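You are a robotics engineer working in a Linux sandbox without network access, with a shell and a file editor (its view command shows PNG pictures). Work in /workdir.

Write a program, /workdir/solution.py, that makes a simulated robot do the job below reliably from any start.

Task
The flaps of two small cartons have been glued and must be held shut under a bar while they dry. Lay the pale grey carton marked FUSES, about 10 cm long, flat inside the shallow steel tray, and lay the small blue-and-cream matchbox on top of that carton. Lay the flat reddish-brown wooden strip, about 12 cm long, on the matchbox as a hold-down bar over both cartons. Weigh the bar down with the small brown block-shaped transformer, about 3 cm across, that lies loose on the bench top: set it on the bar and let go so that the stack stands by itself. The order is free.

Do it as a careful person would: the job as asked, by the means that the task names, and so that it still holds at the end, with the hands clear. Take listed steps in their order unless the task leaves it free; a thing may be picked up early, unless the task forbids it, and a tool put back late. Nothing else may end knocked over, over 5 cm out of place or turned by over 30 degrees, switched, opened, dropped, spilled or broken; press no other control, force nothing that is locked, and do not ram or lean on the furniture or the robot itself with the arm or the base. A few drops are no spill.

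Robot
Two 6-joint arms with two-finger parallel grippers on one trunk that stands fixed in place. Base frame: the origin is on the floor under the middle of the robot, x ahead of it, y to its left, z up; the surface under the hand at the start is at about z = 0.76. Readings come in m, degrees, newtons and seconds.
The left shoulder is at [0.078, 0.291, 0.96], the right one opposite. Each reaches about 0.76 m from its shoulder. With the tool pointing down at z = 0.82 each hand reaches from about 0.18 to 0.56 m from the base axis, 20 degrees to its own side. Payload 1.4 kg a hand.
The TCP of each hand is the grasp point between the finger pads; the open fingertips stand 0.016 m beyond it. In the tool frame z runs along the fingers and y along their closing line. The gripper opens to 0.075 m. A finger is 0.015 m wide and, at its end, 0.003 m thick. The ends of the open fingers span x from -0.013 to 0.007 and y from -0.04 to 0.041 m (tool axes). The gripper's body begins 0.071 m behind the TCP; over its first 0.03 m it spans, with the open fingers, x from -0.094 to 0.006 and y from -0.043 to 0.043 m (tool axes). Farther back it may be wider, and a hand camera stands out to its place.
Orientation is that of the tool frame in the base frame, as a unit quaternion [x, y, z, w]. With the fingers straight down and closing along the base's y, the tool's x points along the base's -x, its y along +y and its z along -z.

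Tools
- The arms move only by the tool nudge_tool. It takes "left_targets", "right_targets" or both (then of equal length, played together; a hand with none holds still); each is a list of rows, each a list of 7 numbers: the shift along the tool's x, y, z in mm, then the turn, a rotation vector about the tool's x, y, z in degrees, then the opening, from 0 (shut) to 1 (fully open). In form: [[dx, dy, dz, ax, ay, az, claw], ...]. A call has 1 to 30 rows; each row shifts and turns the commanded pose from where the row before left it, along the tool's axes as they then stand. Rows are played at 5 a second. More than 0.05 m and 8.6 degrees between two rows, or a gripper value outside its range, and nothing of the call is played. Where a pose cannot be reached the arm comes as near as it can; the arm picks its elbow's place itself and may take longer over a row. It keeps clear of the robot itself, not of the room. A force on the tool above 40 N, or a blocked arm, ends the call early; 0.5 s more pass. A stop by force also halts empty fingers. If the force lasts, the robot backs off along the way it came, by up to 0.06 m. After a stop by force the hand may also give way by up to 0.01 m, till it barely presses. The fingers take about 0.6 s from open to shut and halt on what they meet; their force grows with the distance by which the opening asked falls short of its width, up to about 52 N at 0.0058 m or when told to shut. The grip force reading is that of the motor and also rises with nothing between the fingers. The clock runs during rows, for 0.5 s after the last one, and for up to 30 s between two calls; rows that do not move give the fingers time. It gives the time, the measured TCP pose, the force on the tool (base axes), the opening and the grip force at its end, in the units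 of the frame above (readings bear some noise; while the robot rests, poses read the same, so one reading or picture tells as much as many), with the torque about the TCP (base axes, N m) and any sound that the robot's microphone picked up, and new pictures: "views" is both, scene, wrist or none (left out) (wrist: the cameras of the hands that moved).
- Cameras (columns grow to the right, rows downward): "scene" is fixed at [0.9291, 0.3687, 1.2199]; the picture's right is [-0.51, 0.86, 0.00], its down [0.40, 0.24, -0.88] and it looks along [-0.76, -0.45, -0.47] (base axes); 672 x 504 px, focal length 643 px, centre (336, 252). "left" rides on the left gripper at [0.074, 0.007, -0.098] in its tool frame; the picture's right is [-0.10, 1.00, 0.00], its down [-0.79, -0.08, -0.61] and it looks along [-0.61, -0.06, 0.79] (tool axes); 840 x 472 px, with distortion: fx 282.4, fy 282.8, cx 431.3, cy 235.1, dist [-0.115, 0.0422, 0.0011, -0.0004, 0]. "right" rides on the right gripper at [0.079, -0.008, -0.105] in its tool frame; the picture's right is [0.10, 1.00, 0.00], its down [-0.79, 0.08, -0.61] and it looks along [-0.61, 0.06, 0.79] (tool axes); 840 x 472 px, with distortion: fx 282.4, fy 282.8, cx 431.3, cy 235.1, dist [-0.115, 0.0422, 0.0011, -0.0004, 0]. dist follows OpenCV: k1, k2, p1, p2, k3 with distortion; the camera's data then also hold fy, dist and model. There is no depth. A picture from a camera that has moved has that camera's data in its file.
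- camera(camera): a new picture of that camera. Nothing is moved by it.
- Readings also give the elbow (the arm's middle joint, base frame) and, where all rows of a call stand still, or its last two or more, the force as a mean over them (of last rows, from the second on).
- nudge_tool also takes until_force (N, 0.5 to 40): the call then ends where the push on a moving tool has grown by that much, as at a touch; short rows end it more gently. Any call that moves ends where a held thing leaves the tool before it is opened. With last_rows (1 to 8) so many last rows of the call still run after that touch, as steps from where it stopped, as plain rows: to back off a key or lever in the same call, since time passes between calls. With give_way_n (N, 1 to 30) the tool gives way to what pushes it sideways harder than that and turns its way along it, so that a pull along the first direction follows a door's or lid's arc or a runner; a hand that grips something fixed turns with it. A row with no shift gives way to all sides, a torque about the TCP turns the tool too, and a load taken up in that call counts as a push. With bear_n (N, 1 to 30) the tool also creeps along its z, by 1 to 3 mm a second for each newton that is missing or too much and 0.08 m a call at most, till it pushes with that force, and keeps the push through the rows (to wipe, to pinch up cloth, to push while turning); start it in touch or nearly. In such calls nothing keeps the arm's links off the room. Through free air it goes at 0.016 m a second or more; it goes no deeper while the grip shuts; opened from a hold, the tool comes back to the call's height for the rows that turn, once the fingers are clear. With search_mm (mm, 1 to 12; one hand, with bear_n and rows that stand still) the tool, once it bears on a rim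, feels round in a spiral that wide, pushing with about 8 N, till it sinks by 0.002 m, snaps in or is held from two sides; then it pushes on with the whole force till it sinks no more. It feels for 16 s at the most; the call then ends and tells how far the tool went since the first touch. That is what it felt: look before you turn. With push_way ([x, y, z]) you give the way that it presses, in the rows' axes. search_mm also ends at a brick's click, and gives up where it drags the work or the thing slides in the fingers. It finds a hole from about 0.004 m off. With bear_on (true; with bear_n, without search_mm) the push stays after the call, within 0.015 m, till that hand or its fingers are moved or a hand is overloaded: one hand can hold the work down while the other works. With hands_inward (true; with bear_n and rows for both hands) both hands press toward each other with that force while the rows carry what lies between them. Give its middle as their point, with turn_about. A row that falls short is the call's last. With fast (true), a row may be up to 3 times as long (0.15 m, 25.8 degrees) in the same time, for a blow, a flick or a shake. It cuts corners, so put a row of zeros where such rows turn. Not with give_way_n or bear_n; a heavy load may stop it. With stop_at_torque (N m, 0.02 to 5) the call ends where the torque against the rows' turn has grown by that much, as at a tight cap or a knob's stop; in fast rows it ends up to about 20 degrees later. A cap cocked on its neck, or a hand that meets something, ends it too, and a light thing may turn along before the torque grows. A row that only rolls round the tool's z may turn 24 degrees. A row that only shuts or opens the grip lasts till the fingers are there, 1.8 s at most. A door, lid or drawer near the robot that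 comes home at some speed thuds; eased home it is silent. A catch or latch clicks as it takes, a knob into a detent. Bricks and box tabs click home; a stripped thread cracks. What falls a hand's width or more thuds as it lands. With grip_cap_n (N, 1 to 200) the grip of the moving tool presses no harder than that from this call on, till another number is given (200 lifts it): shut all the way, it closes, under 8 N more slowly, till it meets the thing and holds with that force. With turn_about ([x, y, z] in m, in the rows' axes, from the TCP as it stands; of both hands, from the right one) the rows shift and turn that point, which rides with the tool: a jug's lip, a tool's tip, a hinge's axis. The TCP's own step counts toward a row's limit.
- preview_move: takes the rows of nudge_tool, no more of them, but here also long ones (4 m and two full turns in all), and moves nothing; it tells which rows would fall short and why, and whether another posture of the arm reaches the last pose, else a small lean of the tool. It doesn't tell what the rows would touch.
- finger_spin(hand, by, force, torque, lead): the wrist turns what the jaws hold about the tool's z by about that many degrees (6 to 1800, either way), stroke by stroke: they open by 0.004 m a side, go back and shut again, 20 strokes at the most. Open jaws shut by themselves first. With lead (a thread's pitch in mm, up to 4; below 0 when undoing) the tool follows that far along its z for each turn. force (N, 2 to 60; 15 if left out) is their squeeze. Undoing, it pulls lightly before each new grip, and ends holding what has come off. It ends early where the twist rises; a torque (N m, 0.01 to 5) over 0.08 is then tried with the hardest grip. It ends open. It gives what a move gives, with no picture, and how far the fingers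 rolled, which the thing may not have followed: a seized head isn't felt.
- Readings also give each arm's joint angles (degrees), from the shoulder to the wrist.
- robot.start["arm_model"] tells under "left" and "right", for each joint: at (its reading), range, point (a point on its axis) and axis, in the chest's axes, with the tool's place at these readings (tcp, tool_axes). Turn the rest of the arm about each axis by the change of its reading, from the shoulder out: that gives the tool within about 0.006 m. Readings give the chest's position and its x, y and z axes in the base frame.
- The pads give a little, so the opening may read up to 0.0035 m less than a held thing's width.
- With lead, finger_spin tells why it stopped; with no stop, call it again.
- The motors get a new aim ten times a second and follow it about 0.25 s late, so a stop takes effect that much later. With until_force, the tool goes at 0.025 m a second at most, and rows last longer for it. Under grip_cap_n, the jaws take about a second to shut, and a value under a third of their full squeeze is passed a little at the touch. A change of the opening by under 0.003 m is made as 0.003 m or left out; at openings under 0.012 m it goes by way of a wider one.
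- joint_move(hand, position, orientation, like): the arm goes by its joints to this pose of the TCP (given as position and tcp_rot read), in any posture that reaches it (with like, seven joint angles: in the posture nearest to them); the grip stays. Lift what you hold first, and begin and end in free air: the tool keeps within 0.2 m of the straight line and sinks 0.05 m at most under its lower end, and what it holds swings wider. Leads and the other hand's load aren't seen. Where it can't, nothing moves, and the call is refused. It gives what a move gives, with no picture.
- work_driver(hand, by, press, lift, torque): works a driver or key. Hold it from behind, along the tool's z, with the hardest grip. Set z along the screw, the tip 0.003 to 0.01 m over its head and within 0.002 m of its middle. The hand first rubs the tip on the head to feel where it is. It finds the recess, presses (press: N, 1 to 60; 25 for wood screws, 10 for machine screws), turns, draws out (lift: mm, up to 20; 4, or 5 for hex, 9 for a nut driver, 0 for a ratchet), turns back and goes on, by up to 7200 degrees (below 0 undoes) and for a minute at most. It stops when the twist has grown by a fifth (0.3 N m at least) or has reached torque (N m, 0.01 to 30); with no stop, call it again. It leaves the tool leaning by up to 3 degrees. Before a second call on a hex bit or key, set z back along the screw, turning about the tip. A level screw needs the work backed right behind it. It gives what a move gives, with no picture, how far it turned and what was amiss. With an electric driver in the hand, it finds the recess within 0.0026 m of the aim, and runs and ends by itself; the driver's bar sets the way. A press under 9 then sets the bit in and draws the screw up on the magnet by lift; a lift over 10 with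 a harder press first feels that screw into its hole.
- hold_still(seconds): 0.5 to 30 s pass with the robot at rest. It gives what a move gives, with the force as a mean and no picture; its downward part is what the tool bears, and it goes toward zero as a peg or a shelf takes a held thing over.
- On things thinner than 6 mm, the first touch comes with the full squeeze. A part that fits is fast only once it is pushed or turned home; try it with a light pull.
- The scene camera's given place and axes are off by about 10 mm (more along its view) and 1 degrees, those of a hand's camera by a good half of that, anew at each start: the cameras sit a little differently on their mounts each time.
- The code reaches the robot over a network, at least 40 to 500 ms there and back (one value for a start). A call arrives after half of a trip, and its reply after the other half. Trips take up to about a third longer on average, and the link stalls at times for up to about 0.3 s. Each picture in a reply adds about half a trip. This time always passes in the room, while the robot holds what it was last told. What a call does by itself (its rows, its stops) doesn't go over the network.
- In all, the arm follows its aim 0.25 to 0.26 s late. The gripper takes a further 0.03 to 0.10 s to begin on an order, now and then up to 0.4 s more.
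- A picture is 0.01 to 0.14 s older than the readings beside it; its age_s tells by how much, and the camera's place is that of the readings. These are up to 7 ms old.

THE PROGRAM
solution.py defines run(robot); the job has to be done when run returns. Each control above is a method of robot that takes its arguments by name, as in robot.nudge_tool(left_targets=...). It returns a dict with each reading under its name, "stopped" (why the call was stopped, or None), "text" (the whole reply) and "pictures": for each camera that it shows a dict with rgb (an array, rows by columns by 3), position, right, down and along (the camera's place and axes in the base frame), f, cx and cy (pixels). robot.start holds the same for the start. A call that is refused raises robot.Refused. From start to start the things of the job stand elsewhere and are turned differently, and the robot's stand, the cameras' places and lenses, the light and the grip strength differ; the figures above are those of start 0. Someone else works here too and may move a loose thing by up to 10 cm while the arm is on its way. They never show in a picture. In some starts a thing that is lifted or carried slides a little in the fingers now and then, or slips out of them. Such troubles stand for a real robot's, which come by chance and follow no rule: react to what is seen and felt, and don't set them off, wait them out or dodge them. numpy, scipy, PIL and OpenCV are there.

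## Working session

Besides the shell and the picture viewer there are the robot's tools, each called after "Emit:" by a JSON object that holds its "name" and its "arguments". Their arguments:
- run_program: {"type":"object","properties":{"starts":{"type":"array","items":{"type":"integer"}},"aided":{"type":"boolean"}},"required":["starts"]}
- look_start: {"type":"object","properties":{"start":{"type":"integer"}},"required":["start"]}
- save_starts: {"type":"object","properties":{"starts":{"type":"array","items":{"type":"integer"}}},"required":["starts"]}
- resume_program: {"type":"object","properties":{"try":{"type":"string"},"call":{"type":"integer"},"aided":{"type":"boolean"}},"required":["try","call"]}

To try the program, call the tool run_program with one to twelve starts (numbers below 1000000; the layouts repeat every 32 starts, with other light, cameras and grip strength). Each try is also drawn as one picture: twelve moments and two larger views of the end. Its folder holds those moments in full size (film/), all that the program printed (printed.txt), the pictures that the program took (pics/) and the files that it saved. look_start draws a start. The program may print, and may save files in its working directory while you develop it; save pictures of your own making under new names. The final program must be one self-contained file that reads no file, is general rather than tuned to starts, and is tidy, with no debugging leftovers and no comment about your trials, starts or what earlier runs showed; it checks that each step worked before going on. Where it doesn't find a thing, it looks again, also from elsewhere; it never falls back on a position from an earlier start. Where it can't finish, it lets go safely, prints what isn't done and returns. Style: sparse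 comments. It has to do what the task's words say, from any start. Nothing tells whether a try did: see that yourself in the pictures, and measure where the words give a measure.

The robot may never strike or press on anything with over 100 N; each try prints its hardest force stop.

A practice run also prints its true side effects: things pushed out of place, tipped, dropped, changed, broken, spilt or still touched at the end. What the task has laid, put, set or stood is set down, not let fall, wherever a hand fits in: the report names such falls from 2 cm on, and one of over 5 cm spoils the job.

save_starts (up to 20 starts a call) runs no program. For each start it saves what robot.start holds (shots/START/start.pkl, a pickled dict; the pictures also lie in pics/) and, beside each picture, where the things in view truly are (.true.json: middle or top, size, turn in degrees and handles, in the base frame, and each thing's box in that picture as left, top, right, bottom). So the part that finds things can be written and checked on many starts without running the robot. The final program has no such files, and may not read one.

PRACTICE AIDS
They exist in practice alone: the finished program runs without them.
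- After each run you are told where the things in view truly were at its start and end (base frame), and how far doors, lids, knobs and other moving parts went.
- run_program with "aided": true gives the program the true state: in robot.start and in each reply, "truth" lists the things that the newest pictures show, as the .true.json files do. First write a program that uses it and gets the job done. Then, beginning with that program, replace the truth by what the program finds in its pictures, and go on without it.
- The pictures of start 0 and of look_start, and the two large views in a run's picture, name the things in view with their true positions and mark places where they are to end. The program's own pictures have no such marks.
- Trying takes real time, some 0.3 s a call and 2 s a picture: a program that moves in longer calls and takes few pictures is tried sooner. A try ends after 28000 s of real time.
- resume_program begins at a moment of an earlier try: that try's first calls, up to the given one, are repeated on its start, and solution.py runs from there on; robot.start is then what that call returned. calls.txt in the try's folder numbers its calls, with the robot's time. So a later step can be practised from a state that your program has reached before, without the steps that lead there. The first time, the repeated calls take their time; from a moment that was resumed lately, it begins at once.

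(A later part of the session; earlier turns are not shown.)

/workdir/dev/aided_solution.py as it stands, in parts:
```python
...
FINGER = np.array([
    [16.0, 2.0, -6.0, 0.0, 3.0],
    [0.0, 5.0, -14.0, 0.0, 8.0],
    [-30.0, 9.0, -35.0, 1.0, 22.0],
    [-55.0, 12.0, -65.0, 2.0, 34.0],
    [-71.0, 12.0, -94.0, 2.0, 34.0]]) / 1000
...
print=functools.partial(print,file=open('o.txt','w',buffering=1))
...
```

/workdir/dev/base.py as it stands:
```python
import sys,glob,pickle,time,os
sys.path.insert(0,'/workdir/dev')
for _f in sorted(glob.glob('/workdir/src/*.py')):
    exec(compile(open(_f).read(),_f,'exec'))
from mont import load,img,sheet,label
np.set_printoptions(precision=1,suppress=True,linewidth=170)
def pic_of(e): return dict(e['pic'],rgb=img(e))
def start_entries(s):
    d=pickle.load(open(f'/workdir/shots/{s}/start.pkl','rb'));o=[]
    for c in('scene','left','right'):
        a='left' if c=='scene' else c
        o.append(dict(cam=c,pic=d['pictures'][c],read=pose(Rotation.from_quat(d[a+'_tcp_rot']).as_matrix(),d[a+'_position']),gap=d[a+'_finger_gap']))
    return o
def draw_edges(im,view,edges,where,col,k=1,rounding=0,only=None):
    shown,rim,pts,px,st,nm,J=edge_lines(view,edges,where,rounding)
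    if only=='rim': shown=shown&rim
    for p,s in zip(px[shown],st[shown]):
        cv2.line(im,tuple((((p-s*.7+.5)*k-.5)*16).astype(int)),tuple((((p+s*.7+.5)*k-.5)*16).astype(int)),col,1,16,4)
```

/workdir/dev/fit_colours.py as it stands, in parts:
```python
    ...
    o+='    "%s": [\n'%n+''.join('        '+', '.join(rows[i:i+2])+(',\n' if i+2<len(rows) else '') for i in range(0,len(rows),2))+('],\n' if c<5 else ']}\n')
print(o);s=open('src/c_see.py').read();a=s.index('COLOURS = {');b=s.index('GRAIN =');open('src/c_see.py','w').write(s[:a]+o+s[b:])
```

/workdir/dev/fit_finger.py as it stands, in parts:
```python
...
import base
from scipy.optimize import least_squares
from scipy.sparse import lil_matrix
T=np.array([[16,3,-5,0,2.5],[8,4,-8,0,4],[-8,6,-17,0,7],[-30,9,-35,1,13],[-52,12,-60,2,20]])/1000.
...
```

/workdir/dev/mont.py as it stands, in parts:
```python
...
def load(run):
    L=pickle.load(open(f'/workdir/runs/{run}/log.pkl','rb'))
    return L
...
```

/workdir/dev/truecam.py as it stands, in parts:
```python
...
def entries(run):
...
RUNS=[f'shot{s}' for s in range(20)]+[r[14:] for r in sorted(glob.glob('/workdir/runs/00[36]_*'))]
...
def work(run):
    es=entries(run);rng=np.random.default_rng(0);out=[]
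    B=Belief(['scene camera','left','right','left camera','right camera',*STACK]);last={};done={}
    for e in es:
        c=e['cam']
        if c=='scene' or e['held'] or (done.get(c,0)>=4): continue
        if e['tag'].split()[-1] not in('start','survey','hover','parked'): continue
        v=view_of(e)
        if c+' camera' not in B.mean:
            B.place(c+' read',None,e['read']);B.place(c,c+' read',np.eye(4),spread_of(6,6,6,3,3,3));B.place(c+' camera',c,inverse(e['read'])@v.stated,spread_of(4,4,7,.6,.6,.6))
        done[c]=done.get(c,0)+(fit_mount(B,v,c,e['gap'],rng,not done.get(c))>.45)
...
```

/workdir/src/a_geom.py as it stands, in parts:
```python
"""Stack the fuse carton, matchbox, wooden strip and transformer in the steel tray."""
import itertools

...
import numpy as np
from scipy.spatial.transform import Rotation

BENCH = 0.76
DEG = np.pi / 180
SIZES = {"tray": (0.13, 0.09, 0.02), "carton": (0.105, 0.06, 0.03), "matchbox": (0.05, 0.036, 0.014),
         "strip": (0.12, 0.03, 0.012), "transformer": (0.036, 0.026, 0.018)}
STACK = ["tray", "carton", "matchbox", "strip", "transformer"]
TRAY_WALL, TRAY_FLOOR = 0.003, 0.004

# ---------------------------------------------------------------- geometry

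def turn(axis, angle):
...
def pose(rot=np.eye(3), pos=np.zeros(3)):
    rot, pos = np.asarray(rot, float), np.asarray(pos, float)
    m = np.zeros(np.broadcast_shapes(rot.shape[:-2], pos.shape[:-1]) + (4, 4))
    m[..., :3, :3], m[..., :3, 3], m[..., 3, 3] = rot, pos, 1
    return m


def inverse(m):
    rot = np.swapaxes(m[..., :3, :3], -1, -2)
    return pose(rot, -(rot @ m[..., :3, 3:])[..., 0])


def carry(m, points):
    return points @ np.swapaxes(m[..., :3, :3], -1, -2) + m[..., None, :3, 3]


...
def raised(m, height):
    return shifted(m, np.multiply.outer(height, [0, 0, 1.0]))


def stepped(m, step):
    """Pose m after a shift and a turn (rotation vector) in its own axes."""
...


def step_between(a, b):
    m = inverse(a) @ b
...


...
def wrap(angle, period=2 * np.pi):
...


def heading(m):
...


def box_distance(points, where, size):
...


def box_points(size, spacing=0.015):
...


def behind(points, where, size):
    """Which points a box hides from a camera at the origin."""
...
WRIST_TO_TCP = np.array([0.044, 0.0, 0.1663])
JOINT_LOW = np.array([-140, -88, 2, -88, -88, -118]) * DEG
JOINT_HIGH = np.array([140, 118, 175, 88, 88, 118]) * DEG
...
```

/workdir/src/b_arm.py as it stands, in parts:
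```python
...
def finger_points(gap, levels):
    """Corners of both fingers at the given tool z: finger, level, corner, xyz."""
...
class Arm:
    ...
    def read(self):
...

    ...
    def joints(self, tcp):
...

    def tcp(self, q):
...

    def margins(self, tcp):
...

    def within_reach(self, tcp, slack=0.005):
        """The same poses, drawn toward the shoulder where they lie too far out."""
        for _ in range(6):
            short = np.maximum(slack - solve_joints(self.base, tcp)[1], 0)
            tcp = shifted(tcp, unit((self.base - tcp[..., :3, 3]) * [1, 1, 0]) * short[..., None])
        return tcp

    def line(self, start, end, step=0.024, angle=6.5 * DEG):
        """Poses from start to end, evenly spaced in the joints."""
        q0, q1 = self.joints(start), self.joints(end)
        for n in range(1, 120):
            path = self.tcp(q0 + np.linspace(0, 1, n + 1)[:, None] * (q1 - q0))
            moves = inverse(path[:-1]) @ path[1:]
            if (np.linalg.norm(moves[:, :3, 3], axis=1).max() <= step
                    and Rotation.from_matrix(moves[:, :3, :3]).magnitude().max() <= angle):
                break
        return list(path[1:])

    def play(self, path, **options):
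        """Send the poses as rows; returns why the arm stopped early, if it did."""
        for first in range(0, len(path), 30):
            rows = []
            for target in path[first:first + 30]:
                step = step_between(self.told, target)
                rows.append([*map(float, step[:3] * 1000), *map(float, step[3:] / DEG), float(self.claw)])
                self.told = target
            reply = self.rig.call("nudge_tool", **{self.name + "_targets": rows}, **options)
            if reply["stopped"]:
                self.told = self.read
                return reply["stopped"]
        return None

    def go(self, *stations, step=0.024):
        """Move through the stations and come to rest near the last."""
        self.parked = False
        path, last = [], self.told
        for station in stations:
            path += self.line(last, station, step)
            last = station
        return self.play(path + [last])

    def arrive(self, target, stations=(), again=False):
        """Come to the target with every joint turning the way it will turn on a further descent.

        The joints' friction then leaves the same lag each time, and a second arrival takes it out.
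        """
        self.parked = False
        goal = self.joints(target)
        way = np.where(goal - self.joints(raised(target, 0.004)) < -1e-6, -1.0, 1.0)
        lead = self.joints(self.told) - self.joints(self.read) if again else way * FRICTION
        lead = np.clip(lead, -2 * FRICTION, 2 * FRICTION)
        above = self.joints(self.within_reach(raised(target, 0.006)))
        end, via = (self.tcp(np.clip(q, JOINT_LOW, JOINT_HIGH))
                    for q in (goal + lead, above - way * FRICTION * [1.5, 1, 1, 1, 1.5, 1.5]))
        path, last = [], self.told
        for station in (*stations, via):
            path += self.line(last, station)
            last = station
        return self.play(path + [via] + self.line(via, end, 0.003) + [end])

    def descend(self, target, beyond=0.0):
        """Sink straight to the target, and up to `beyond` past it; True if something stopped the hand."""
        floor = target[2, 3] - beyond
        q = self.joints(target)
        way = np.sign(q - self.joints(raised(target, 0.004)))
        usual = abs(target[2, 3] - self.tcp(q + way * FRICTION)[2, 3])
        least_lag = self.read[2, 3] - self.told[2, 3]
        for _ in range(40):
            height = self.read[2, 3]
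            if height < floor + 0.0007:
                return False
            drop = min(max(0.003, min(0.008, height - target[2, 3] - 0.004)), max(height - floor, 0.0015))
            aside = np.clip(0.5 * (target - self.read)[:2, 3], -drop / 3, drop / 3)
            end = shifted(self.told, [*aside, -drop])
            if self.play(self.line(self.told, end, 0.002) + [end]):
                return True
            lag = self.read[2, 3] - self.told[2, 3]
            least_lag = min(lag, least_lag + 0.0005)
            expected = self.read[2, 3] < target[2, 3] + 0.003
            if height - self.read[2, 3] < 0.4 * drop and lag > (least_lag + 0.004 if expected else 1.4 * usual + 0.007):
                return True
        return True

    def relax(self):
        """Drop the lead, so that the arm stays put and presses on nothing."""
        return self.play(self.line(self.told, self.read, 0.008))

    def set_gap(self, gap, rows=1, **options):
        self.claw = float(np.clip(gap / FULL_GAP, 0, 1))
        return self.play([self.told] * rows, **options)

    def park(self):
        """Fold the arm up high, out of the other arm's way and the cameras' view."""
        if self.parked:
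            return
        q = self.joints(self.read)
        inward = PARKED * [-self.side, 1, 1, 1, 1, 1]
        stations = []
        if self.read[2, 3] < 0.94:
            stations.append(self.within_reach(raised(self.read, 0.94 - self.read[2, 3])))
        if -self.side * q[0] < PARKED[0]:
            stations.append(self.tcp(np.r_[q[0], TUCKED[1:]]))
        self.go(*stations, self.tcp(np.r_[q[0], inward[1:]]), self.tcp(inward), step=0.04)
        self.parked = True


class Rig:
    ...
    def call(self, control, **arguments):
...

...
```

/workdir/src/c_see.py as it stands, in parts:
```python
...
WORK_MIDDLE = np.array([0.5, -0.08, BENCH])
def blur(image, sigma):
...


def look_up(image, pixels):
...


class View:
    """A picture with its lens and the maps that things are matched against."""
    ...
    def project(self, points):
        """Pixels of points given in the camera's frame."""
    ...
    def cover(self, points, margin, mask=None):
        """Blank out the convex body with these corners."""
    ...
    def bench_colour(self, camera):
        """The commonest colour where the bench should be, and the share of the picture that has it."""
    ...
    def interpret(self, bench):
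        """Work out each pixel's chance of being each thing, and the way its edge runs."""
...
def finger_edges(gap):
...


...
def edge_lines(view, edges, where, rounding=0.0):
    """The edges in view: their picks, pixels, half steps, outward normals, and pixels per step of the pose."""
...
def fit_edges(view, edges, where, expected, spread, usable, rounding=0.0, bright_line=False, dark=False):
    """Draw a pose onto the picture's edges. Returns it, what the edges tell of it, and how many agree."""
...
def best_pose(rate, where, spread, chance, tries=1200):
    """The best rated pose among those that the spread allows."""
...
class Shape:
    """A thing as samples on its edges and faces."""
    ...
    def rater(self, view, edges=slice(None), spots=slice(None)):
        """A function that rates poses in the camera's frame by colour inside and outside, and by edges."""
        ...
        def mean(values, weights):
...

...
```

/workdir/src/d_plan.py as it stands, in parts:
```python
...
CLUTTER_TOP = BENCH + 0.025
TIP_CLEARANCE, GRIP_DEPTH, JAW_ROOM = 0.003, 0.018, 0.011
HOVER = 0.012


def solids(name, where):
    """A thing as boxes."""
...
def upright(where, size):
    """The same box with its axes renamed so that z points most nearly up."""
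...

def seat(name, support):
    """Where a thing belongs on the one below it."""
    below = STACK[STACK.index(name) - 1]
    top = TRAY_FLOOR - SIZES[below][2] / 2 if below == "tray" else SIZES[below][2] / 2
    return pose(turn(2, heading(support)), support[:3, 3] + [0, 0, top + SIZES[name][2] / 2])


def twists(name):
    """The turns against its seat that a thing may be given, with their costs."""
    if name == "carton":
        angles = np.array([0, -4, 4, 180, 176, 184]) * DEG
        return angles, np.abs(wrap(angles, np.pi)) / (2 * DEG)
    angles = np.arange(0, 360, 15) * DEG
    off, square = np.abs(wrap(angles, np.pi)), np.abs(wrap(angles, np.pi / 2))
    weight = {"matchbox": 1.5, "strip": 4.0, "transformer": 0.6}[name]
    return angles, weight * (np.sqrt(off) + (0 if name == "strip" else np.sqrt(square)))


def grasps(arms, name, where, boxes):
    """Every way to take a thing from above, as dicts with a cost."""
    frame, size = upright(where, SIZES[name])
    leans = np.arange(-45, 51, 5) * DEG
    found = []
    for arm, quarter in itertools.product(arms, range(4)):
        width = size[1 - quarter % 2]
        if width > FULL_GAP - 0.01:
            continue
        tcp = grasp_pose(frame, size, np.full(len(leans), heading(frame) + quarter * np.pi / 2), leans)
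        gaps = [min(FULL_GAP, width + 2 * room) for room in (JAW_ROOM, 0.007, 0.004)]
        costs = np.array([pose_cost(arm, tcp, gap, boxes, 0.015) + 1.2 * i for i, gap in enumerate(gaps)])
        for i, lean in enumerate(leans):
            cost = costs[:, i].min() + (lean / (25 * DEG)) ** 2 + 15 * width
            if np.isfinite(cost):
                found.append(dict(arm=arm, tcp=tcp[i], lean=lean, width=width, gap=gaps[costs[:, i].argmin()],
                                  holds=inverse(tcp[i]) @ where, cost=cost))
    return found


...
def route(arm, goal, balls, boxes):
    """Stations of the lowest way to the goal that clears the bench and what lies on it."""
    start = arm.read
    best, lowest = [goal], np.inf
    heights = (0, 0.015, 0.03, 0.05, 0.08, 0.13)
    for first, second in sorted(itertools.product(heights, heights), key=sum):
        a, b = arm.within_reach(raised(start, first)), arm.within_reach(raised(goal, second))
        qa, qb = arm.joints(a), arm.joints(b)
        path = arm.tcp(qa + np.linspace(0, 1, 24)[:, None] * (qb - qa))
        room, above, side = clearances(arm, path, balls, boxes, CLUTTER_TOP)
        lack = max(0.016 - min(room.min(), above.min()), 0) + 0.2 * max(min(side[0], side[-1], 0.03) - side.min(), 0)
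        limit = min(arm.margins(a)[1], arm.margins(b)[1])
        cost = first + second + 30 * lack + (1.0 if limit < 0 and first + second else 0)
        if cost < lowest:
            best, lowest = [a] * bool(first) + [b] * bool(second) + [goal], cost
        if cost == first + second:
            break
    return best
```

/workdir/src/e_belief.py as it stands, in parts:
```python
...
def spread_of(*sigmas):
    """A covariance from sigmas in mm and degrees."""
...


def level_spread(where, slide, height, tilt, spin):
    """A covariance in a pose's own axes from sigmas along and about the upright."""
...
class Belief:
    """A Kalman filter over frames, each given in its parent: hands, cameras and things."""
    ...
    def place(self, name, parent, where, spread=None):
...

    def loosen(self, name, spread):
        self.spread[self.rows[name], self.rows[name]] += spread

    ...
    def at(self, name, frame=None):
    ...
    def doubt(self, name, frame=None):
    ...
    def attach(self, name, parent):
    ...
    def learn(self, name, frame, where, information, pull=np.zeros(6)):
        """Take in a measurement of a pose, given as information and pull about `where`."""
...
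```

```bash
cd /workdir && cat >> src/e_belief.py <<'E'

    def wander(self, name, share, spread):
        """Let a frame forget that share of its offset from its parent."""
        keep, rows = np.sqrt(1 - share), self.rows[name]
        self.mean[name] = stepped(np.eye(4), keep * step_between(np.eye(4), self.mean[name]))
        self.spread[rows] *= keep
        self.spread[:, rows] *= keep
        self.loosen(name, share * spread)


HAND_DOUBT = spread_of(6, 6, 5, 2.3, 2.3, 2.6)
MOUNT_DOUBT = spread_of(4, 4, 7, 0.6, 0.6, 0.6)
SCENE_DOUBT = spread_of(10, 10, 18, 1.0, 1.0, 1.0)
MODEL_DOUBT = spread_of(0.3, 0.3, 0.3, 0.3, 0.3, 0.3)
SEARCH_LOW, SEARCH_HIGH, SEARCH_STEP = np.array([0.12, -0.42]), np.array([0.78, 0.36]), 0.004
Sighting = collections.namedtuple("Sighting", "where information pull merit seen parts")


class World:
    """What the pictures have shown of the things, the hands and the cameras."""

    def __init__(self):
        self.belief = Belief(["scene camera", "left", "right", "left camera", "right camera", *STACK])
        self.shapes = {name: Shape(name) for name in STACK}
        self.chance = np.random.default_rng(0)
        self.finger_fits = collections.Counter()
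        self.casts = collections.defaultdict(list)

    def __contains__(self, name):
        return name in self.belief.mean

    def __getitem__(self, name):
        return self.belief.at(name)

    def forget(self, name):
        self.belief.mean.pop(name, None)
        self.belief.parent.pop(name, None)

    def held(self):
        return [name for name in STACK if self.belief.parent.get(name)]

    def follow(self, hand, reading):
        """Move a hand to its reading; the farther it went, the less is known of the reading's error."""
        if hand not in self:
            self.belief.place(hand, hand + " reading", np.eye(4), HAND_DOUBT)
        else:
            step = step_between(self.belief.mean[hand + " reading"], reading)
            way = np.linalg.norm(step[:3]) / 0.15 + np.linalg.norm(step[3:]) / 1.5
            self.belief.wander(hand, min(0.03 * min(20 * way, 1) + 0.45 * way ** 2, 0.6), HAND_DOUBT)
        self.belief.place(hand + " reading", None, reading)

    def take_in(self, camera, picture, gap=None):
        """A picture made ready for matching, with the hand that carries the camera blanked out."""
        view = View(picture)
        view.frame = camera + " camera"
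        if camera == "scene" and view.frame not in self:
            self.belief.place(view.frame, None, view.stated, SCENE_DOUBT)
        if camera != "scene":
            if view.frame not in self:
                self.belief.place(view.frame, camera, inverse(self[camera + " reading"]) @ view.stated, MOUNT_DOUBT)
            if not self.held() and self.finger_fits[camera] < 4:
                self.finger_fits[camera] += self.fit_fingers(view, camera, gap)
            hand, margin = self.belief.at(camera, view.frame), 2.5 if self.finger_fits[camera] else 14
            for rings in finger_points(gap, FINGER[:, 0]):
                for level in range(len(rings) - 1):
                    view.cover(carry(hand, rings[level:level + 2].reshape(-1, 3)), margin)
            view.cover(carry(hand, box_points((0.1, 0.13, 0.03), 1) + [-0.043, 0, -0.079]), margin)
        bench, share = view.bench_colour(self[view.frame])
        self.casts[camera].append([*bench[1:], share ** 3 + 1e-9])
        casts = np.array(self.casts[camera])
        bench[1:] = np.average(casts[:, :2], 0, casts[:, 2])
        view.interpret(bench)
        return view

    def fit_fingers(self, view, hand, gap):
        """Find how the camera sits on its mount from the dark outline of the fingers."""
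        edges = finger_edges(gap)
        where = expected = self.belief.at(hand, view.frame)
        spread = self.belief.doubt(hand, view.frame)
        shown, rim, points = edge_lines(view, edges, expected)[:3]
        normals = edge_lines(view, edges, expected)[5]
        clear = np.arctan2(points[:, 1], points[:, 2]) < 0.4
        outline, light = shown & rim & clear, view.colour[..., 0].copy()

        def contrast(poses):
            pixels, reach = view.project(carry(poses, edges[outline, 0])), 2.5 * normals[outline]
            return 2 * np.clip(look_up(light, pixels + reach) - look_up(light, pixels - reach), -0.2, 0.6).mean((1, 2))

        if not self.finger_fits[hand]:
            where = best_pose(contrast, expected, spread, self.chance)
        where, information, pull, agree = fit_edges(view, edges, where, expected, spread, lambda _: clear, dark=True)
        good = agree > 0.45 and contrast(where[None])[0] > 0.6
        if good:
            self.belief.learn(hand, view.frame, where, information, pull)
        return int(good)

    def sight(self, view, name, expected, spread, tries=1200):
        """The best match of a thing near a pose in the camera's frame."""
        shape = self.shapes[name]
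        boxes = [(box, np.array(size) + (0.005 if other in self.held() else 0.001))
                 for other in STACK if other != name and other in self
                 for box, size in solids(other, self.belief.at(other, view.frame))]

        def unhidden(points):
            return ~np.any([points[:, 2] < 0.03] + [behind(points, *box) for box in boxes], 0)

        edges, spots = (unhidden(carry(expected, samples[:, 0])) for samples in (shape.rough, shape.spots))
        if edges.sum() < 4:
            return None
        rate = shape.rater(view, edges, spots)
        where = best_pose(rate, expected, spread, self.chance, tries)
        where, information, pull, agree = fit_edges(view, shape.fine, where, expected, spread, unhidden,
                                                    shape.rounding, shape.bright_line)
        inside, outside, edge, _ = (float(part[0]) for part in rate(where[None], True))
        shown, _, points, pixels, steps = edge_lines(view, shape.fine, where)[:5]
        length = np.linalg.norm(steps, axis=1) * shown
        seen = length @ (unhidden(points) * look_up(view.free, pixels)[:, 0]) / (length.sum() + 1e-9)
        soften = np.linalg.inv(np.eye(6) + information @ MODEL_DOUBT)
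        return Sighting(where, soften @ information, soften @ pull, inside - 0.7 * outside + edge + agree, seen,
                        (inside, outside, edge, agree))

    def candidates(self, view, name, height, count):
        """Places at a height where a patch of the thing's colour and size shows."""
        xs, ys = (np.arange(low, high, SEARCH_STEP) for low, high in zip(SEARCH_LOW, SEARCH_HIGH))
        grid = np.stack(np.meshgrid(xs, ys, [height], indexing="ij"), -1)[:, :, 0]
        points = carry(inverse(self[view.frame]), grid.reshape(-1, 3)).reshape(grid.shape)
        plane = look_up(view.shares[name] * view.free, view.project(points))[..., 0] * (points[..., 2] > 0.05)
        radius = 0.3 * np.sqrt(SIZES[name][0] * SIZES[name][1]) / SEARCH_STEP
        patch = blur(plane, radius) - blur(plane, 2.2 * radius)
        peaks = (patch == cv2.dilate(patch, np.ones((7, 7)))) & (patch > 0.04)
        return grid[peaks][np.argsort(-patch[peaks])[:count]]
E
sed -i 's/^import itertools/import collections\nimport itertools/' src/a_geom.py
cat > dev/t_seek.py <<'E'
from truecam import *
R=pickle.load(open('out/cams.pkl','rb'))
def work(run):
    out=[]
    for e,o in zip(entries(run),R[run]):
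        if e['tag'] not in('start','survey') or (e['cam']=='scene' and e['tag']=='survey'): continue
        W=World();c=e['cam']
        if c!='scene': W.follow(c,e['read'])
        t0=time.time();v=W.take_in(c,e['pic'] if e['pic']['rgb'].ndim==3 else pic_of(e),e['gap']);t1=time.time()
        for n in STACK:
            if n not in e['T']: continue
            true=inverse(o['cam'])@e['T'][n][0];tp=v.project(true[:3,3]);res=[]
            for p in W.candidates(v,n,BENCH+SIZES[n][2]/2,6):
                W.belief.place(n,None,pose(pos=p),spread_of(*[3+80*SIZES[n][0]]*2,.1,.1,.1,45))
                s=W.sight(v,n,W.belief.at(n,v.frame),W.belief.doubt(n,v.frame));W.forget(n)
                if s is None: continue
                err=np.linalg.norm(v.project(s.where[:3,3])-tp)*true[2,3]/v.focal[0]*1e3;ya=abs(wrap(heading(inverse(true)@s.where),np.pi))/DEG
                res.append((s.merit,s.seen,err,ya,*s.parts,*p[:2]))
            out.append((run,c+' '+e['tag'],n,np.array(res).reshape(-1,10),o['res'].get(n),W.finger_fits[c]))
        out.append(('time',t1-t0,time.time()-t1))
    return out
if __name__=='__main__':
    with mp.Pool(2) as P: O=sum(P.map(work,RUNS,1),[])
    print('time',np.mean([o[1:] for o in O if o[0]=='time'],0));O=[o for o in O if o[0]!='time'];pickle.dump(O,open('out/seek.pkl','wb'))
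    np.set_printoptions(precision=2)
    for kind in('scene start','left survey','left start','right start'):
        print(kind,'finger',np.mean([o[5] for o in O if o[1]==kind]))
        for n in STACK:
            tp=[];fp=[];ya=[]
            for o in O:
                if o[1]==kind and o[2]==n:
                    r=o[3];r=r[r[:,1]>.4];ok=(r[:,2]<6)&(r[:,3]<15);tp.append(r[ok,0].max(initial=0));fp.append(r[r[:,2]>15,0].max(initial=0));ya.append(len(r) and (not ok[r[:,0].argmax()]) and r[r[:,0].argmax(),2]<=15)
            print('  ',n.ljust(12),'tp',np.sort(tp)[[0,1,2,len(tp)//2]],'fp',np.sort(fp)[-3:],'wrong',int((np.array(fp)>tp).sum()),'off',int(sum(ya)),'of',len(tp))
E
export OMP_NUM_THREADS=1 OPENBLAS_NUM_THREADS=1; time python dev/truecam.py; time python dev/t_seek.py
```

```text
tray wrist 414 agree [41 58 66] in [19 32 45] out [0 0 5] edge [37 55 61]
tray scene 237 agree [51 60 67] in [34 40 53] out [0 1 2] edge [54 67 73]
carton wrist 320 agree [47 59 68] in [54 68 76] out [0 0 1] edge [38 54 61]
carton scene 185 agree [60 70 77] in [37 64 74] out [0 0 1] edge [38 54 63]
matchbox wrist 284 agree [46 61 68] in [ 0 57 72] out [0 1 2] edge [54 63 70]
matchbox scene 181 agree [51 71 77] in [ 4 44 59] out [0 0 2] edge [43 66 69]
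strip wrist 291 agree [52 60 64] in [64 76 84] out [0 0 0] edge [46 57 63]
strip scene 205 agree [57 67 70] in [36 74 76] out [0 0 0] edge [32 63 69]
transformer wrist 252 agree [33 43 49] in [39 53 59] out [0 1 2] edge [40 49 55]
transformer scene 213 agree [58 65 69] in [42 54 63] out [0 2 3] edge [59 64 67]
time [0.2 1.1]
scene start finger 0.0
   tray         tp [1.9  1.93 1.97 2.25] fp [1.5  1.59 1.66] wrong 0 off 0 of 20
   carton       tp [1.58 1.84 2.11 2.29] fp [1.04 1.06 1.09] wrong 0 off 0 of 20
   matchbox     tp [1.57 1.68 1.77 2.  ] fp [1.45 1.48 1.49] wrong 0 off 0 of 20
   strip        tp [2.01 2.05 2.05 2.21] fp [1.31 1.31 1.35] wrong 0 off 0 of 20
   transformer  tp [1.66 1.76 1.8  2.12] fp [1.37 1.47 1.6 ] wrong 0 off 0 of 20
left survey finger 1.0
   tray         tp [1.42 1.73 1.76 1.96] fp [1.19 1.2  1.33] wrong 0 off 0 of 12
   carton       tp [1.95 1.99 2.02 2.11] fp [0.98 1.   1.05] wrong 0 off 0 of 12
   matchbox     tp [1.81 1.89 2.   2.13] fp [1.48 1.48 1.49] wrong 0 off 0 of 12
   strip        tp [2.1  2.11 2.18 2.22] fp [0.97 1.07 1.28] wrong 0 off 0 of 12
   transformer  tp [1.27 1.34 1.39 1.67] fp [1.35 1.4  1.69] wrong 2 off 0 of 12
left start finger 0.45
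   tray         tp [0.   0.   0.   1.84] fp [1.74 1.76 1.8 ] wrong 10 off 0 of 20
   carton       tp [0.   0.   1.79 2.11] fp [1.31 1.33 1.35] wrong 2 off 0 of 20
   matchbox     tp [1.63 1.79 1.81 2.03] fp [1.44 1.5  1.53] wrong 0 off 0 of 20
   strip        tp [1.99 2.07 2.11 2.21] fp [0.99 1.04 1.12] wrong 0 off 0 of 20
   transformer  tp [0.   1.17 1.29 1.81] fp [1.37 1.42 1.51] wrong 2 off 0 of 20
right start finger 0.9
   tray         tp [0.   0.   0.   1.83] fp [1.55 1.56 1.84] wrong 6 off 4 of 20
   carton       tp [0.   0.   1.84 2.24] fp [1.05 1.07 1.31] wrong 2 off 0 of 20
   matchbox     tp [1.55 1.88 1.93 2.12] fp [1.29 1.39 1.41] wrong 0 off 0 of 20
   strip        tp [1.53 1.73 1.74 2.07] fp [0.91 1.04 1.2 ] wrong 0 off 0 of 20
   transformer  tp [0. 0. 0. 0.] fp [1.55 1.64 1.78] wrong 18 off 0 of 20
real	2m12.095s
user	4m17.664s
sys	0m2.680s

real	0m47.530s
user	1m31.528s
sys	0m1.511s
```

```bash
cd /workdir && python - <<'E'
import pickle,numpy as np
np.set_printoptions(precision=2,suppress=True,linewidth=170)
O=pickle.load(open('out/seek.pkl','rb'))
for o in O:
    if o[1] in('scene start','left survey'):
        r=o[3];r=r[r[:,1]>.4];ok=(r[:,2]<6)&(r[:,3]<15);t=r[ok];f=r[r[:,2]>15]
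        if len(t) and t[:,0].max()<1.7: print('TP',o[:3],t[t[:,0].argmax()])
        if len(f) and f[:,0].max()>1.45: print('   FP',o[:3],f[f[:,0].argmax()])
E
```

```text
   FP ('shot0', 'scene start', 'tray') [  1.59   0.59 315.67  60.39   0.4    0.03   0.48   0.74   0.48  -0.42]
   FP ('shot1', 'scene start', 'transformer') [  1.6    0.78 211.96  89.2    0.7    0.19   0.37   0.67   0.48   0.22]
   FP ('shot2', 'scene start', 'tray') [  1.66   1.   212.37  34.23   0.22   0.07   0.66   0.84   0.54  -0.36]
TP ('shot2', 'scene start', 'matchbox') [ 1.57  1.    0.27  0.86  0.43  0.04  0.53  0.64  0.36 -0.04]
TP ('shot11', 'scene start', 'carton') [ 1.58  1.    0.68  2.86  0.31  0.    0.64  0.63  0.43 -0.18]
TP ('shot11', 'scene start', 'matchbox') [1.68 1.   0.81 1.55 0.41 0.01 0.67 0.61 0.44 0.  ]
TP ('shot11', 'scene start', 'transformer') [1.66 1.   0.63 0.33 0.48 0.07 0.68 0.55 0.65 0.15]
   FP ('shot12', 'scene start', 'matchbox') [  1.45   1.   372.04  38.82   0.47   0.01   0.44   0.55   0.42  -0.34]
   FP ('shot13', 'scene start', 'tray') [  1.46   0.6  285.19  34.87   0.65   0.4    0.46   0.62   0.44  -0.42]
   FP ('shot14', 'scene start', 'matchbox') [  1.49   1.   344.3   15.45   0.48   0.02   0.41   0.62   0.4   -0.3 ]
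   FP ('shot16', 'scene start', 'matchbox') [  1.48   0.84 436.75  66.8    0.42   0.05   0.44   0.66   0.44  -0.37]
   FP ('shot18', 'scene start', 'tray') [  1.5    1.   238.35  12.83   0.55   0.25   0.57   0.55   0.3    0.01]
   FP ('shot18', 'scene start', 'transformer') [  1.47   1.   219.12  74.29   0.52   0.15   0.45   0.61   0.2    0.  ]
TP ('003_start0', 'left survey', 'transformer') [1.54 1.   0.2  3.11 0.55 0.01 0.47 0.53 0.56 0.13]
TP ('003_start13', 'left survey', 'tray') [ 1.42  0.68  4.84  0.6   0.52  0.1   0.46  0.52  0.53 -0.08]
TP ('003_start13', 'left survey', 'transformer') [1.27 1.   2.63 8.5  0.51 0.01 0.3  0.47 0.56 0.04]
TP ('003_start19', 'left survey', 'transformer') [1.67 1.   1.04 3.64 0.61 0.01 0.53 0.54 0.67 0.09]
TP ('003_start8', 'left survey', 'transformer') [1.34 1.   1.59 3.73 0.49 0.01 0.42 0.44 0.62 0.13]
   FP ('003_start8', 'left survey', 'transformer') [  1.69   0.67 224.92  88.4    0.76   0.44   0.48   0.76   0.44   0.21]
TP ('006_start16', 'left survey', 'transformer') [1.63 1.   0.9  0.37 0.56 0.01 0.52 0.56 0.56 0.06]
   FP ('006_start18', 'left survey', 'matchbox') [  1.49   1.   195.99   7.28   0.71   0.16   0.38   0.51   0.58  -0.36]
TP ('006_start2', 'left survey', 'transformer') [1.56 1.   1.79 6.06 0.61 0.01 0.49 0.46 0.58 0.08]
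   FP ('006_start4', 'left survey', 'matchbox') [  1.48   1.   231.21  25.58   0.51   0.02   0.4    0.59   0.56  -0.32]
TP ('006_start6', 'left survey', 'transformer') [1.39 1.   3.74 1.82 0.54 0.02 0.39 0.47 0.58 0.09]
   FP ('006_start9', 'left survey', 'matchbox') [  1.48   1.   218.61   6.59   0.53   0.05   0.43   0.55   0.54  -0.37]
```

```bash
cd /workdir && python - <<'E'
import re
# ---- arm
s=open('src/a_geom.py').read()
s=s.replace('from scipy.spatial.transform import Rotation','from scipy.optimize import least_squares\nfrom scipy.spatial.transform import Rotation')
s=s.replace('JOINT_LOW = np.array([-140, -88, 2, -88, -88, -118]) * DEG','JOINT_LOW = np.array([-140, -88, 22, -88, -88, -118]) * DEG')
s=s.replace('''# ---------------------------------------------------------------- geometry
''','''class Upset(Exception):
    """A step did not go as planned."""


# ---------------------------------------------------------------- geometry
''')
open('src/a_geom.py','w').write(s)
s=open('src/b_arm.py').read()
a=s.index('    def within_reach');b=s.index('    def line')
s=s[:a]+'''    def within_reach(self, tcp, stiff=0.05):
        """The nearest pose that the joints allow; `stiff` is the shift in m that is as bad as a radian of turn."""
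        q = self.joints(tcp)
        low, high = JOINT_LOW + 1.5 * DEG, JOINT_HIGH - 1.5 * DEG
        if np.all((q > low) & (q < high)):
            return tcp
        weights = np.repeat([1, stiff], 3) * 1000
        fit = least_squares(lambda q: step_between(tcp, self.tcp(q)) * weights,
                            np.clip(q, low + 1e-3, high - 1e-3), bounds=(low, high), max_nfev=25)
        return self.tcp(fit.x)

    def above(self, tcp, height):
        return self.within_reach(raised(tcp, height), 0.2)

'''+s[b:]
a=s.index('    def play');b=s.index('    def go(')
s=s[:a]+'''    def play(self, path, **options):
        """Send the poses as rows."""
        for first in range(0, len(path), 30):
            rows, last = [], self.told
            for target in path[first:first + 30]:
                step = step_between(last, target)
                rows.append([*map(float, step[:3] * 1000), *map(float, step[3:] / DEG), float(self.claw)])
                last = target
            reply = self.rig.call("nudge_tool", **{self.name + "_targets": rows}, **options)
            trouble = reply["stopped"] or ("out of reach" in reply["text"] and "out of reach")
            self.told = self.read if trouble else last
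            if trouble:
                raise Upset(f"the {self.name} arm stopped: {trouble}")

'''+s[b:]
s=s.replace('        return self.play(path + [last])','        self.play(path + [last])')
s=s.replace('above = self.joints(self.within_reach(raised(target, 0.006)))','above = self.joints(self.above(target, 0.006))')
s=s.replace('        return self.play(path + [via] +','        self.play(path + [via] +')
s=s.replace('''            if self.play(self.line(self.told, end, 0.002) + [end]):
                return True
''','''            self.play(self.line(self.told, end, 0.002) + [end])
''')
s=s.replace('        return self.play(self.line(self.told, self.read, 0.008))','        self.play(self.line(self.told, self.read, 0.008))')
s=s.replace('        return self.play([self.told] * rows, **options)','        self.play([self.told] * rows, **options)')
s=s.replace('stations.append(self.within_reach(raised(self.read, 0.94 - self.read[2, 3])))','stations.append(self.above(self.read, 0.94 - self.read[2, 3]))')
s=s.replace('''        self.parked = True
''','''        if np.linalg.norm((self.read - self.told)[:3, 3]) > 0.05:
            raise Upset(f"the {self.name} arm did not get out of the way")
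        self.parked = True
''')
open('src/b_arm.py','w').write(s)
# ---- colours: bench apart
s=open('src/c_see.py').read()
m=re.search(r'    "other": \[\n        (\(.*?\)), (\(.*?\)),\n        (\(.*?\)), (\(.*?\))\]\}',s)
s=s[:m.start()]+'    "bench": [\n        %s, %s],\n    "other": [\n        %s, %s]}'%(m[1],m[3],m[2],m[4])+s[m.end():]
open('src/c_see.py','w').write(s)
# ---- plan
s=open('src/d_plan.py').read()
s=s.replace('0.003, 0.018, 0.011','0.003, 0.014, 0.011').replace('HOVER = 0.012\n','')
s=s.replace('a, b = arm.within_reach(raised(start, first)), arm.within_reach(raised(goal, second))','a, b = starts[first], goals[second]')
s=s.replace('''    for first, second in sorted(''','''    starts, goals = ({height: arm.above(end, height) for height in heights} for end in (start, goal))
    for first, second in sorted(''')
s=s.replace('''        limit = min(arm.margins(a)[1], arm.margins(b)[1])
        cost = first + second + 30 * lack + (1.0 if limit < 0 and first + second else 0)
''','''        cost = first + second + 30 * lack
''')
s=s.replace('(lean / (25 * DEG)) ** 2','((lean + 5 * DEG) / (25 * DEG)) ** 2')
open('src/d_plan.py','w').write(s)
# ---- world
s=open('src/e_belief.py').read()
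s=s.replace('''        return [name for name in STACK if self.belief.parent.get(name)]''','''        return [name for name in STACK if self.belief.parent.get(name) in ("left", "right")]''')
s=s.replace('''    def forget(self, name):
        self.belief.mean.pop(name, None)
        self.belief.parent.pop(name, None)
''','''    def boxes(self, but=None):
        return [box for name in STACK if name in self and name != but for box in solids(name, self[name])]

    def borne_by(self, name):
        """The things that rest on this one, directly or not."""
        direct = [other for other in STACK if self.belief.parent.get(other) == name]
        return direct + [upper for other in direct for upper in self.borne_by(other)]

    def forget(self, name):
        for other in STACK:
            if self.belief.parent.get(other) == name:
                self.belief.attach(other, None)
        self.belief.mean.pop(name, None)
        self.belief.parent.pop(name, None)
''')
s=s.replace('''    def loosen(self, name, spread):''','''    def copy(self):
        twin = Belief(self.rows)
        twin.spread, twin.parent, twin.mean = self.spread.copy(), dict(self.parent), dict(self.mean)
        return twin

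    def loosen(self, name, spread):''')
s=s.replace('''        shown, rim, points = edge_lines(view, edges, expected)[:3]
        normals = edge_lines(view, edges, expected)[5]
''','''        shown, rim, points, _, _, normals, _ = edge_lines(view, edges, expected)
''')
s+='''
    def slack(self, name, amount):
        """How a thing may have moved, by about that many mm and degrees: in the jaws, or on what bears it."""
        hand = self.belief.parent[name]
        if name not in self.held():
            return level_spread(self[name], amount, 0.05, 0.05, amount)
        axes = np.kron(np.eye(2), self.belief.at(name, hand)[:3, :3].T)
        return axes @ spread_of(*amount * np.array([0.8, 0.15, 0.8, 0.3, 1.5, 0.3])) @ axes.T

    def track(self, view, names=STACK):
        """Match the known things; returns those that were found and those that should show but don't."""
        found, missing = [], []

        def apparent(name):
            where = self.belief.at(name, view.frame)
            ahead = where[2, 3] > 0.04 and np.abs(where[:2, 3]).max() < 1.5 * where[2, 3]
            return ahead * view.focal[0] * np.sqrt(SIZES[name][0] * SIZES[name][1]) / np.linalg.norm(where[:3, 3])

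        for name in sorted((n for n in names if n in self), key=lambda n: (n not in self.held(), -apparent(n))):
            if apparent(name) < 18:
                continue
            self.belief.loosen(name, self.slack(name, 1.0 if name in self.held() else 0.3))
            expected, spread = self.belief.at(name, view.frame), self.belief.doubt(name, view.frame)
            best = self.sight(view, name, expected, spread, 500)
            if best is None or best.seen < 0.25:
                continue
            wider = self.sight(view, name, expected, spread + self.slack(name, 8))
            if wider.merit > max(best.merit + 0.15, SURE) and wider.seen > 0.4:
                best = wider
                self.belief.loosen(name, self.slack(name, 8))
            if best.merit > MATCH:
                self.belief.learn(name, view.frame, best.where, best.information, best.pull)
                found.append(name)
            elif best.seen > 0.5:
                missing.append(name)
        return found, missing

    def guesses(self, view, name, tumbled):
        """Where a thing might lie: what bears it, its pose, the spread of that, and how unlikely it is."""
        size = np.array(SIZES[name])
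        stances = [(np.eye(3), size[2], 0.0)]
        if tumbled:
            stances += [(turn(0, np.pi / 2), size[1], 0.2)] + [(turn(1, np.pi / 2), size[0], 0.3)] * int(size[0] < 0.06)
        for rot, height, odd in stances:
            for spot in self.candidates(view, name, BENCH + height / 2, 5):
                where = pose(rot, spot)
                yield None, where, level_spread(where, 3 + 80 * size[0], 0.1, 0.1, 45), odd
                if tumbled and not odd:
                    yield None, raised(where, 0.01), level_spread(where, 3 + 80 * size[0], 8, 12, 45), 0.35
            for below in STACK[:-1] if tumbled else ():
                if below in self and below != name and below not in self.borne_by(name) + self.held():
                    where = pose(rot, [*self[below][:2, 3], top_of(below, self[below]) + height / 2])
                    yield below, where, level_spread(where, 200 * SIZES[below][0], 0.3, 0.3, 45), odd

    def seek(self, views, name, tumbled=False):
        """Search the pictures for a thing whose place is unknown; the match has to hold in all that show it."""
        before, trials = self.belief, []
        last = self[name][:3, 3] if name in self else WORK_MIDDLE

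        def weigh(view):
            seen = self.sight(view, name, self.belief.at(name, view.frame), self.belief.doubt(name, view.frame))
            if seen is None or seen.seen < 0.35:
                return 0.0
            if seen.merit > MATCH:
                self.belief.learn(name, view.frame, seen.where, seen.information, seen.pull)
            return max(seen.merit - SURE, -0.3) * min(1.0, 0.3 + seen.seen)

        for view in views:
            for below, where, spread, odd in list(self.guesses(view, name, tumbled)):
                self.belief = before.copy()
                self.belief.place(name, below, inverse(self.belief.at(below)) @ where, spread)
                evidence = weigh(view)
                if evidence > -0.1 and not self.clashes(name):
                    evidence += sum(weigh(other) for other in views if other is not view)
                    astray = max(np.linalg.norm((self[name][:3, 3] - last)[:2]) - 0.2, 0)
                    trials.append((evidence - odd - 2 * astray, self.belief))
                self.belief = before
        evidence, best = max(trials, key=lambda trial: trial[0], default=(0.0, None))
        if evidence > 0.05:
            self.belief = best
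        return evidence > 0.05

    def clashes(self, name):
        """Whether a thing would fill the same room as another."""
        points = np.concatenate([carry(box, box_points(size, 0.008)) for box, size in solids(name, self[name])])
        spared = [name, *self.borne_by(name), *self.held()]
        return any((box_distance(points, *box) < -0.004).mean() > 0.1 for other in STACK
                   if other in self and other not in spared for box in solids(other, self[other]))

    def grip(self, name, hand, width):
        """The jaws have shut on a thing: it lies square and central between them."""
        self.belief.attach(name, hand)
        where = self.belief.mean[name]
        across = np.abs(where[1, :3]).argmax()
        square = Rotation.align_vectors([0, np.sign(where[1, across]), 0], where[:3, across])[0].as_matrix()
        self.belief.mean[name] = pose(square @ where[:3, :3], where[:3, 3] * [1, 0, 1])
        axes = np.kron(np.eye(2), self.belief.mean[name][:3, :3].T)
        self.belief.place(name, hand, self.belief.mean[name], axes @ spread_of(2.5, 0.7, 2.5, 1.5, 3, 1.5) @ axes.T)

    def release(self, name, below):
        """The jaws have opened: the thing lies level on another one or on the bench."""
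        where = self[name]
        frame, size = upright(where, SIZES[name])
        floor = top_of(below, self[below]) if below else BENCH
        level = pose(turn(2, heading(frame)), [*where[:2, 3], floor + size[2] / 2]) @ inverse(frame) @ where
        self.belief.place(name, below, inverse(self.belief.at(below)) @ level, level_spread(level, 3, 0.3, 0.3, 3))
'''
s=s.replace('Sighting = collections','MATCH, SURE = 1.2, 1.4\nSighting = collections')
s=s.replace('def grip(self, name, hand, width):','def grip(self, name, hand):')
open('src/e_belief.py','w').write(s)
s=open('src/d_plan.py').read()
a=s.index('def seat');b=s.index('def twists')
s=s[:a]+'''def top_of(name, where):
    """The height of the face that bears other things."""
    height = upright(where, SIZES[name])[1][2]
    return where[2, 3] + (TRAY_FLOOR - height / 2 if name == "tray" else height / 2)


def lying(name, where):
    """A thing's frame with z up, its size in that frame, and whether it lies on its broad face."""
    frame, size = upright(where, SIZES[name])
    return frame, size, size[2] == min(size)


'''+s[b:]
open('src/d_plan.py','w').write(s)
E
grep -n "def upright" -A9 src/d_plan.py
```

```text
47:def upright(where, size):
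48-    """The same box with its axes renamed so that z points most nearly up."""
49-    k = np.abs(where[2, :3]).argmax()
50-    order = [(k + 1) % 3, (k + 2) % 3, k]
51-    rot = where[:3, :3][:, order]
52-    if rot[2, 2] < 0:
53-        rot = rot * [1, -1, -1]
54-    return pose(rot, where[:3, 3]), np.array(size)[order]
55-
56-
```

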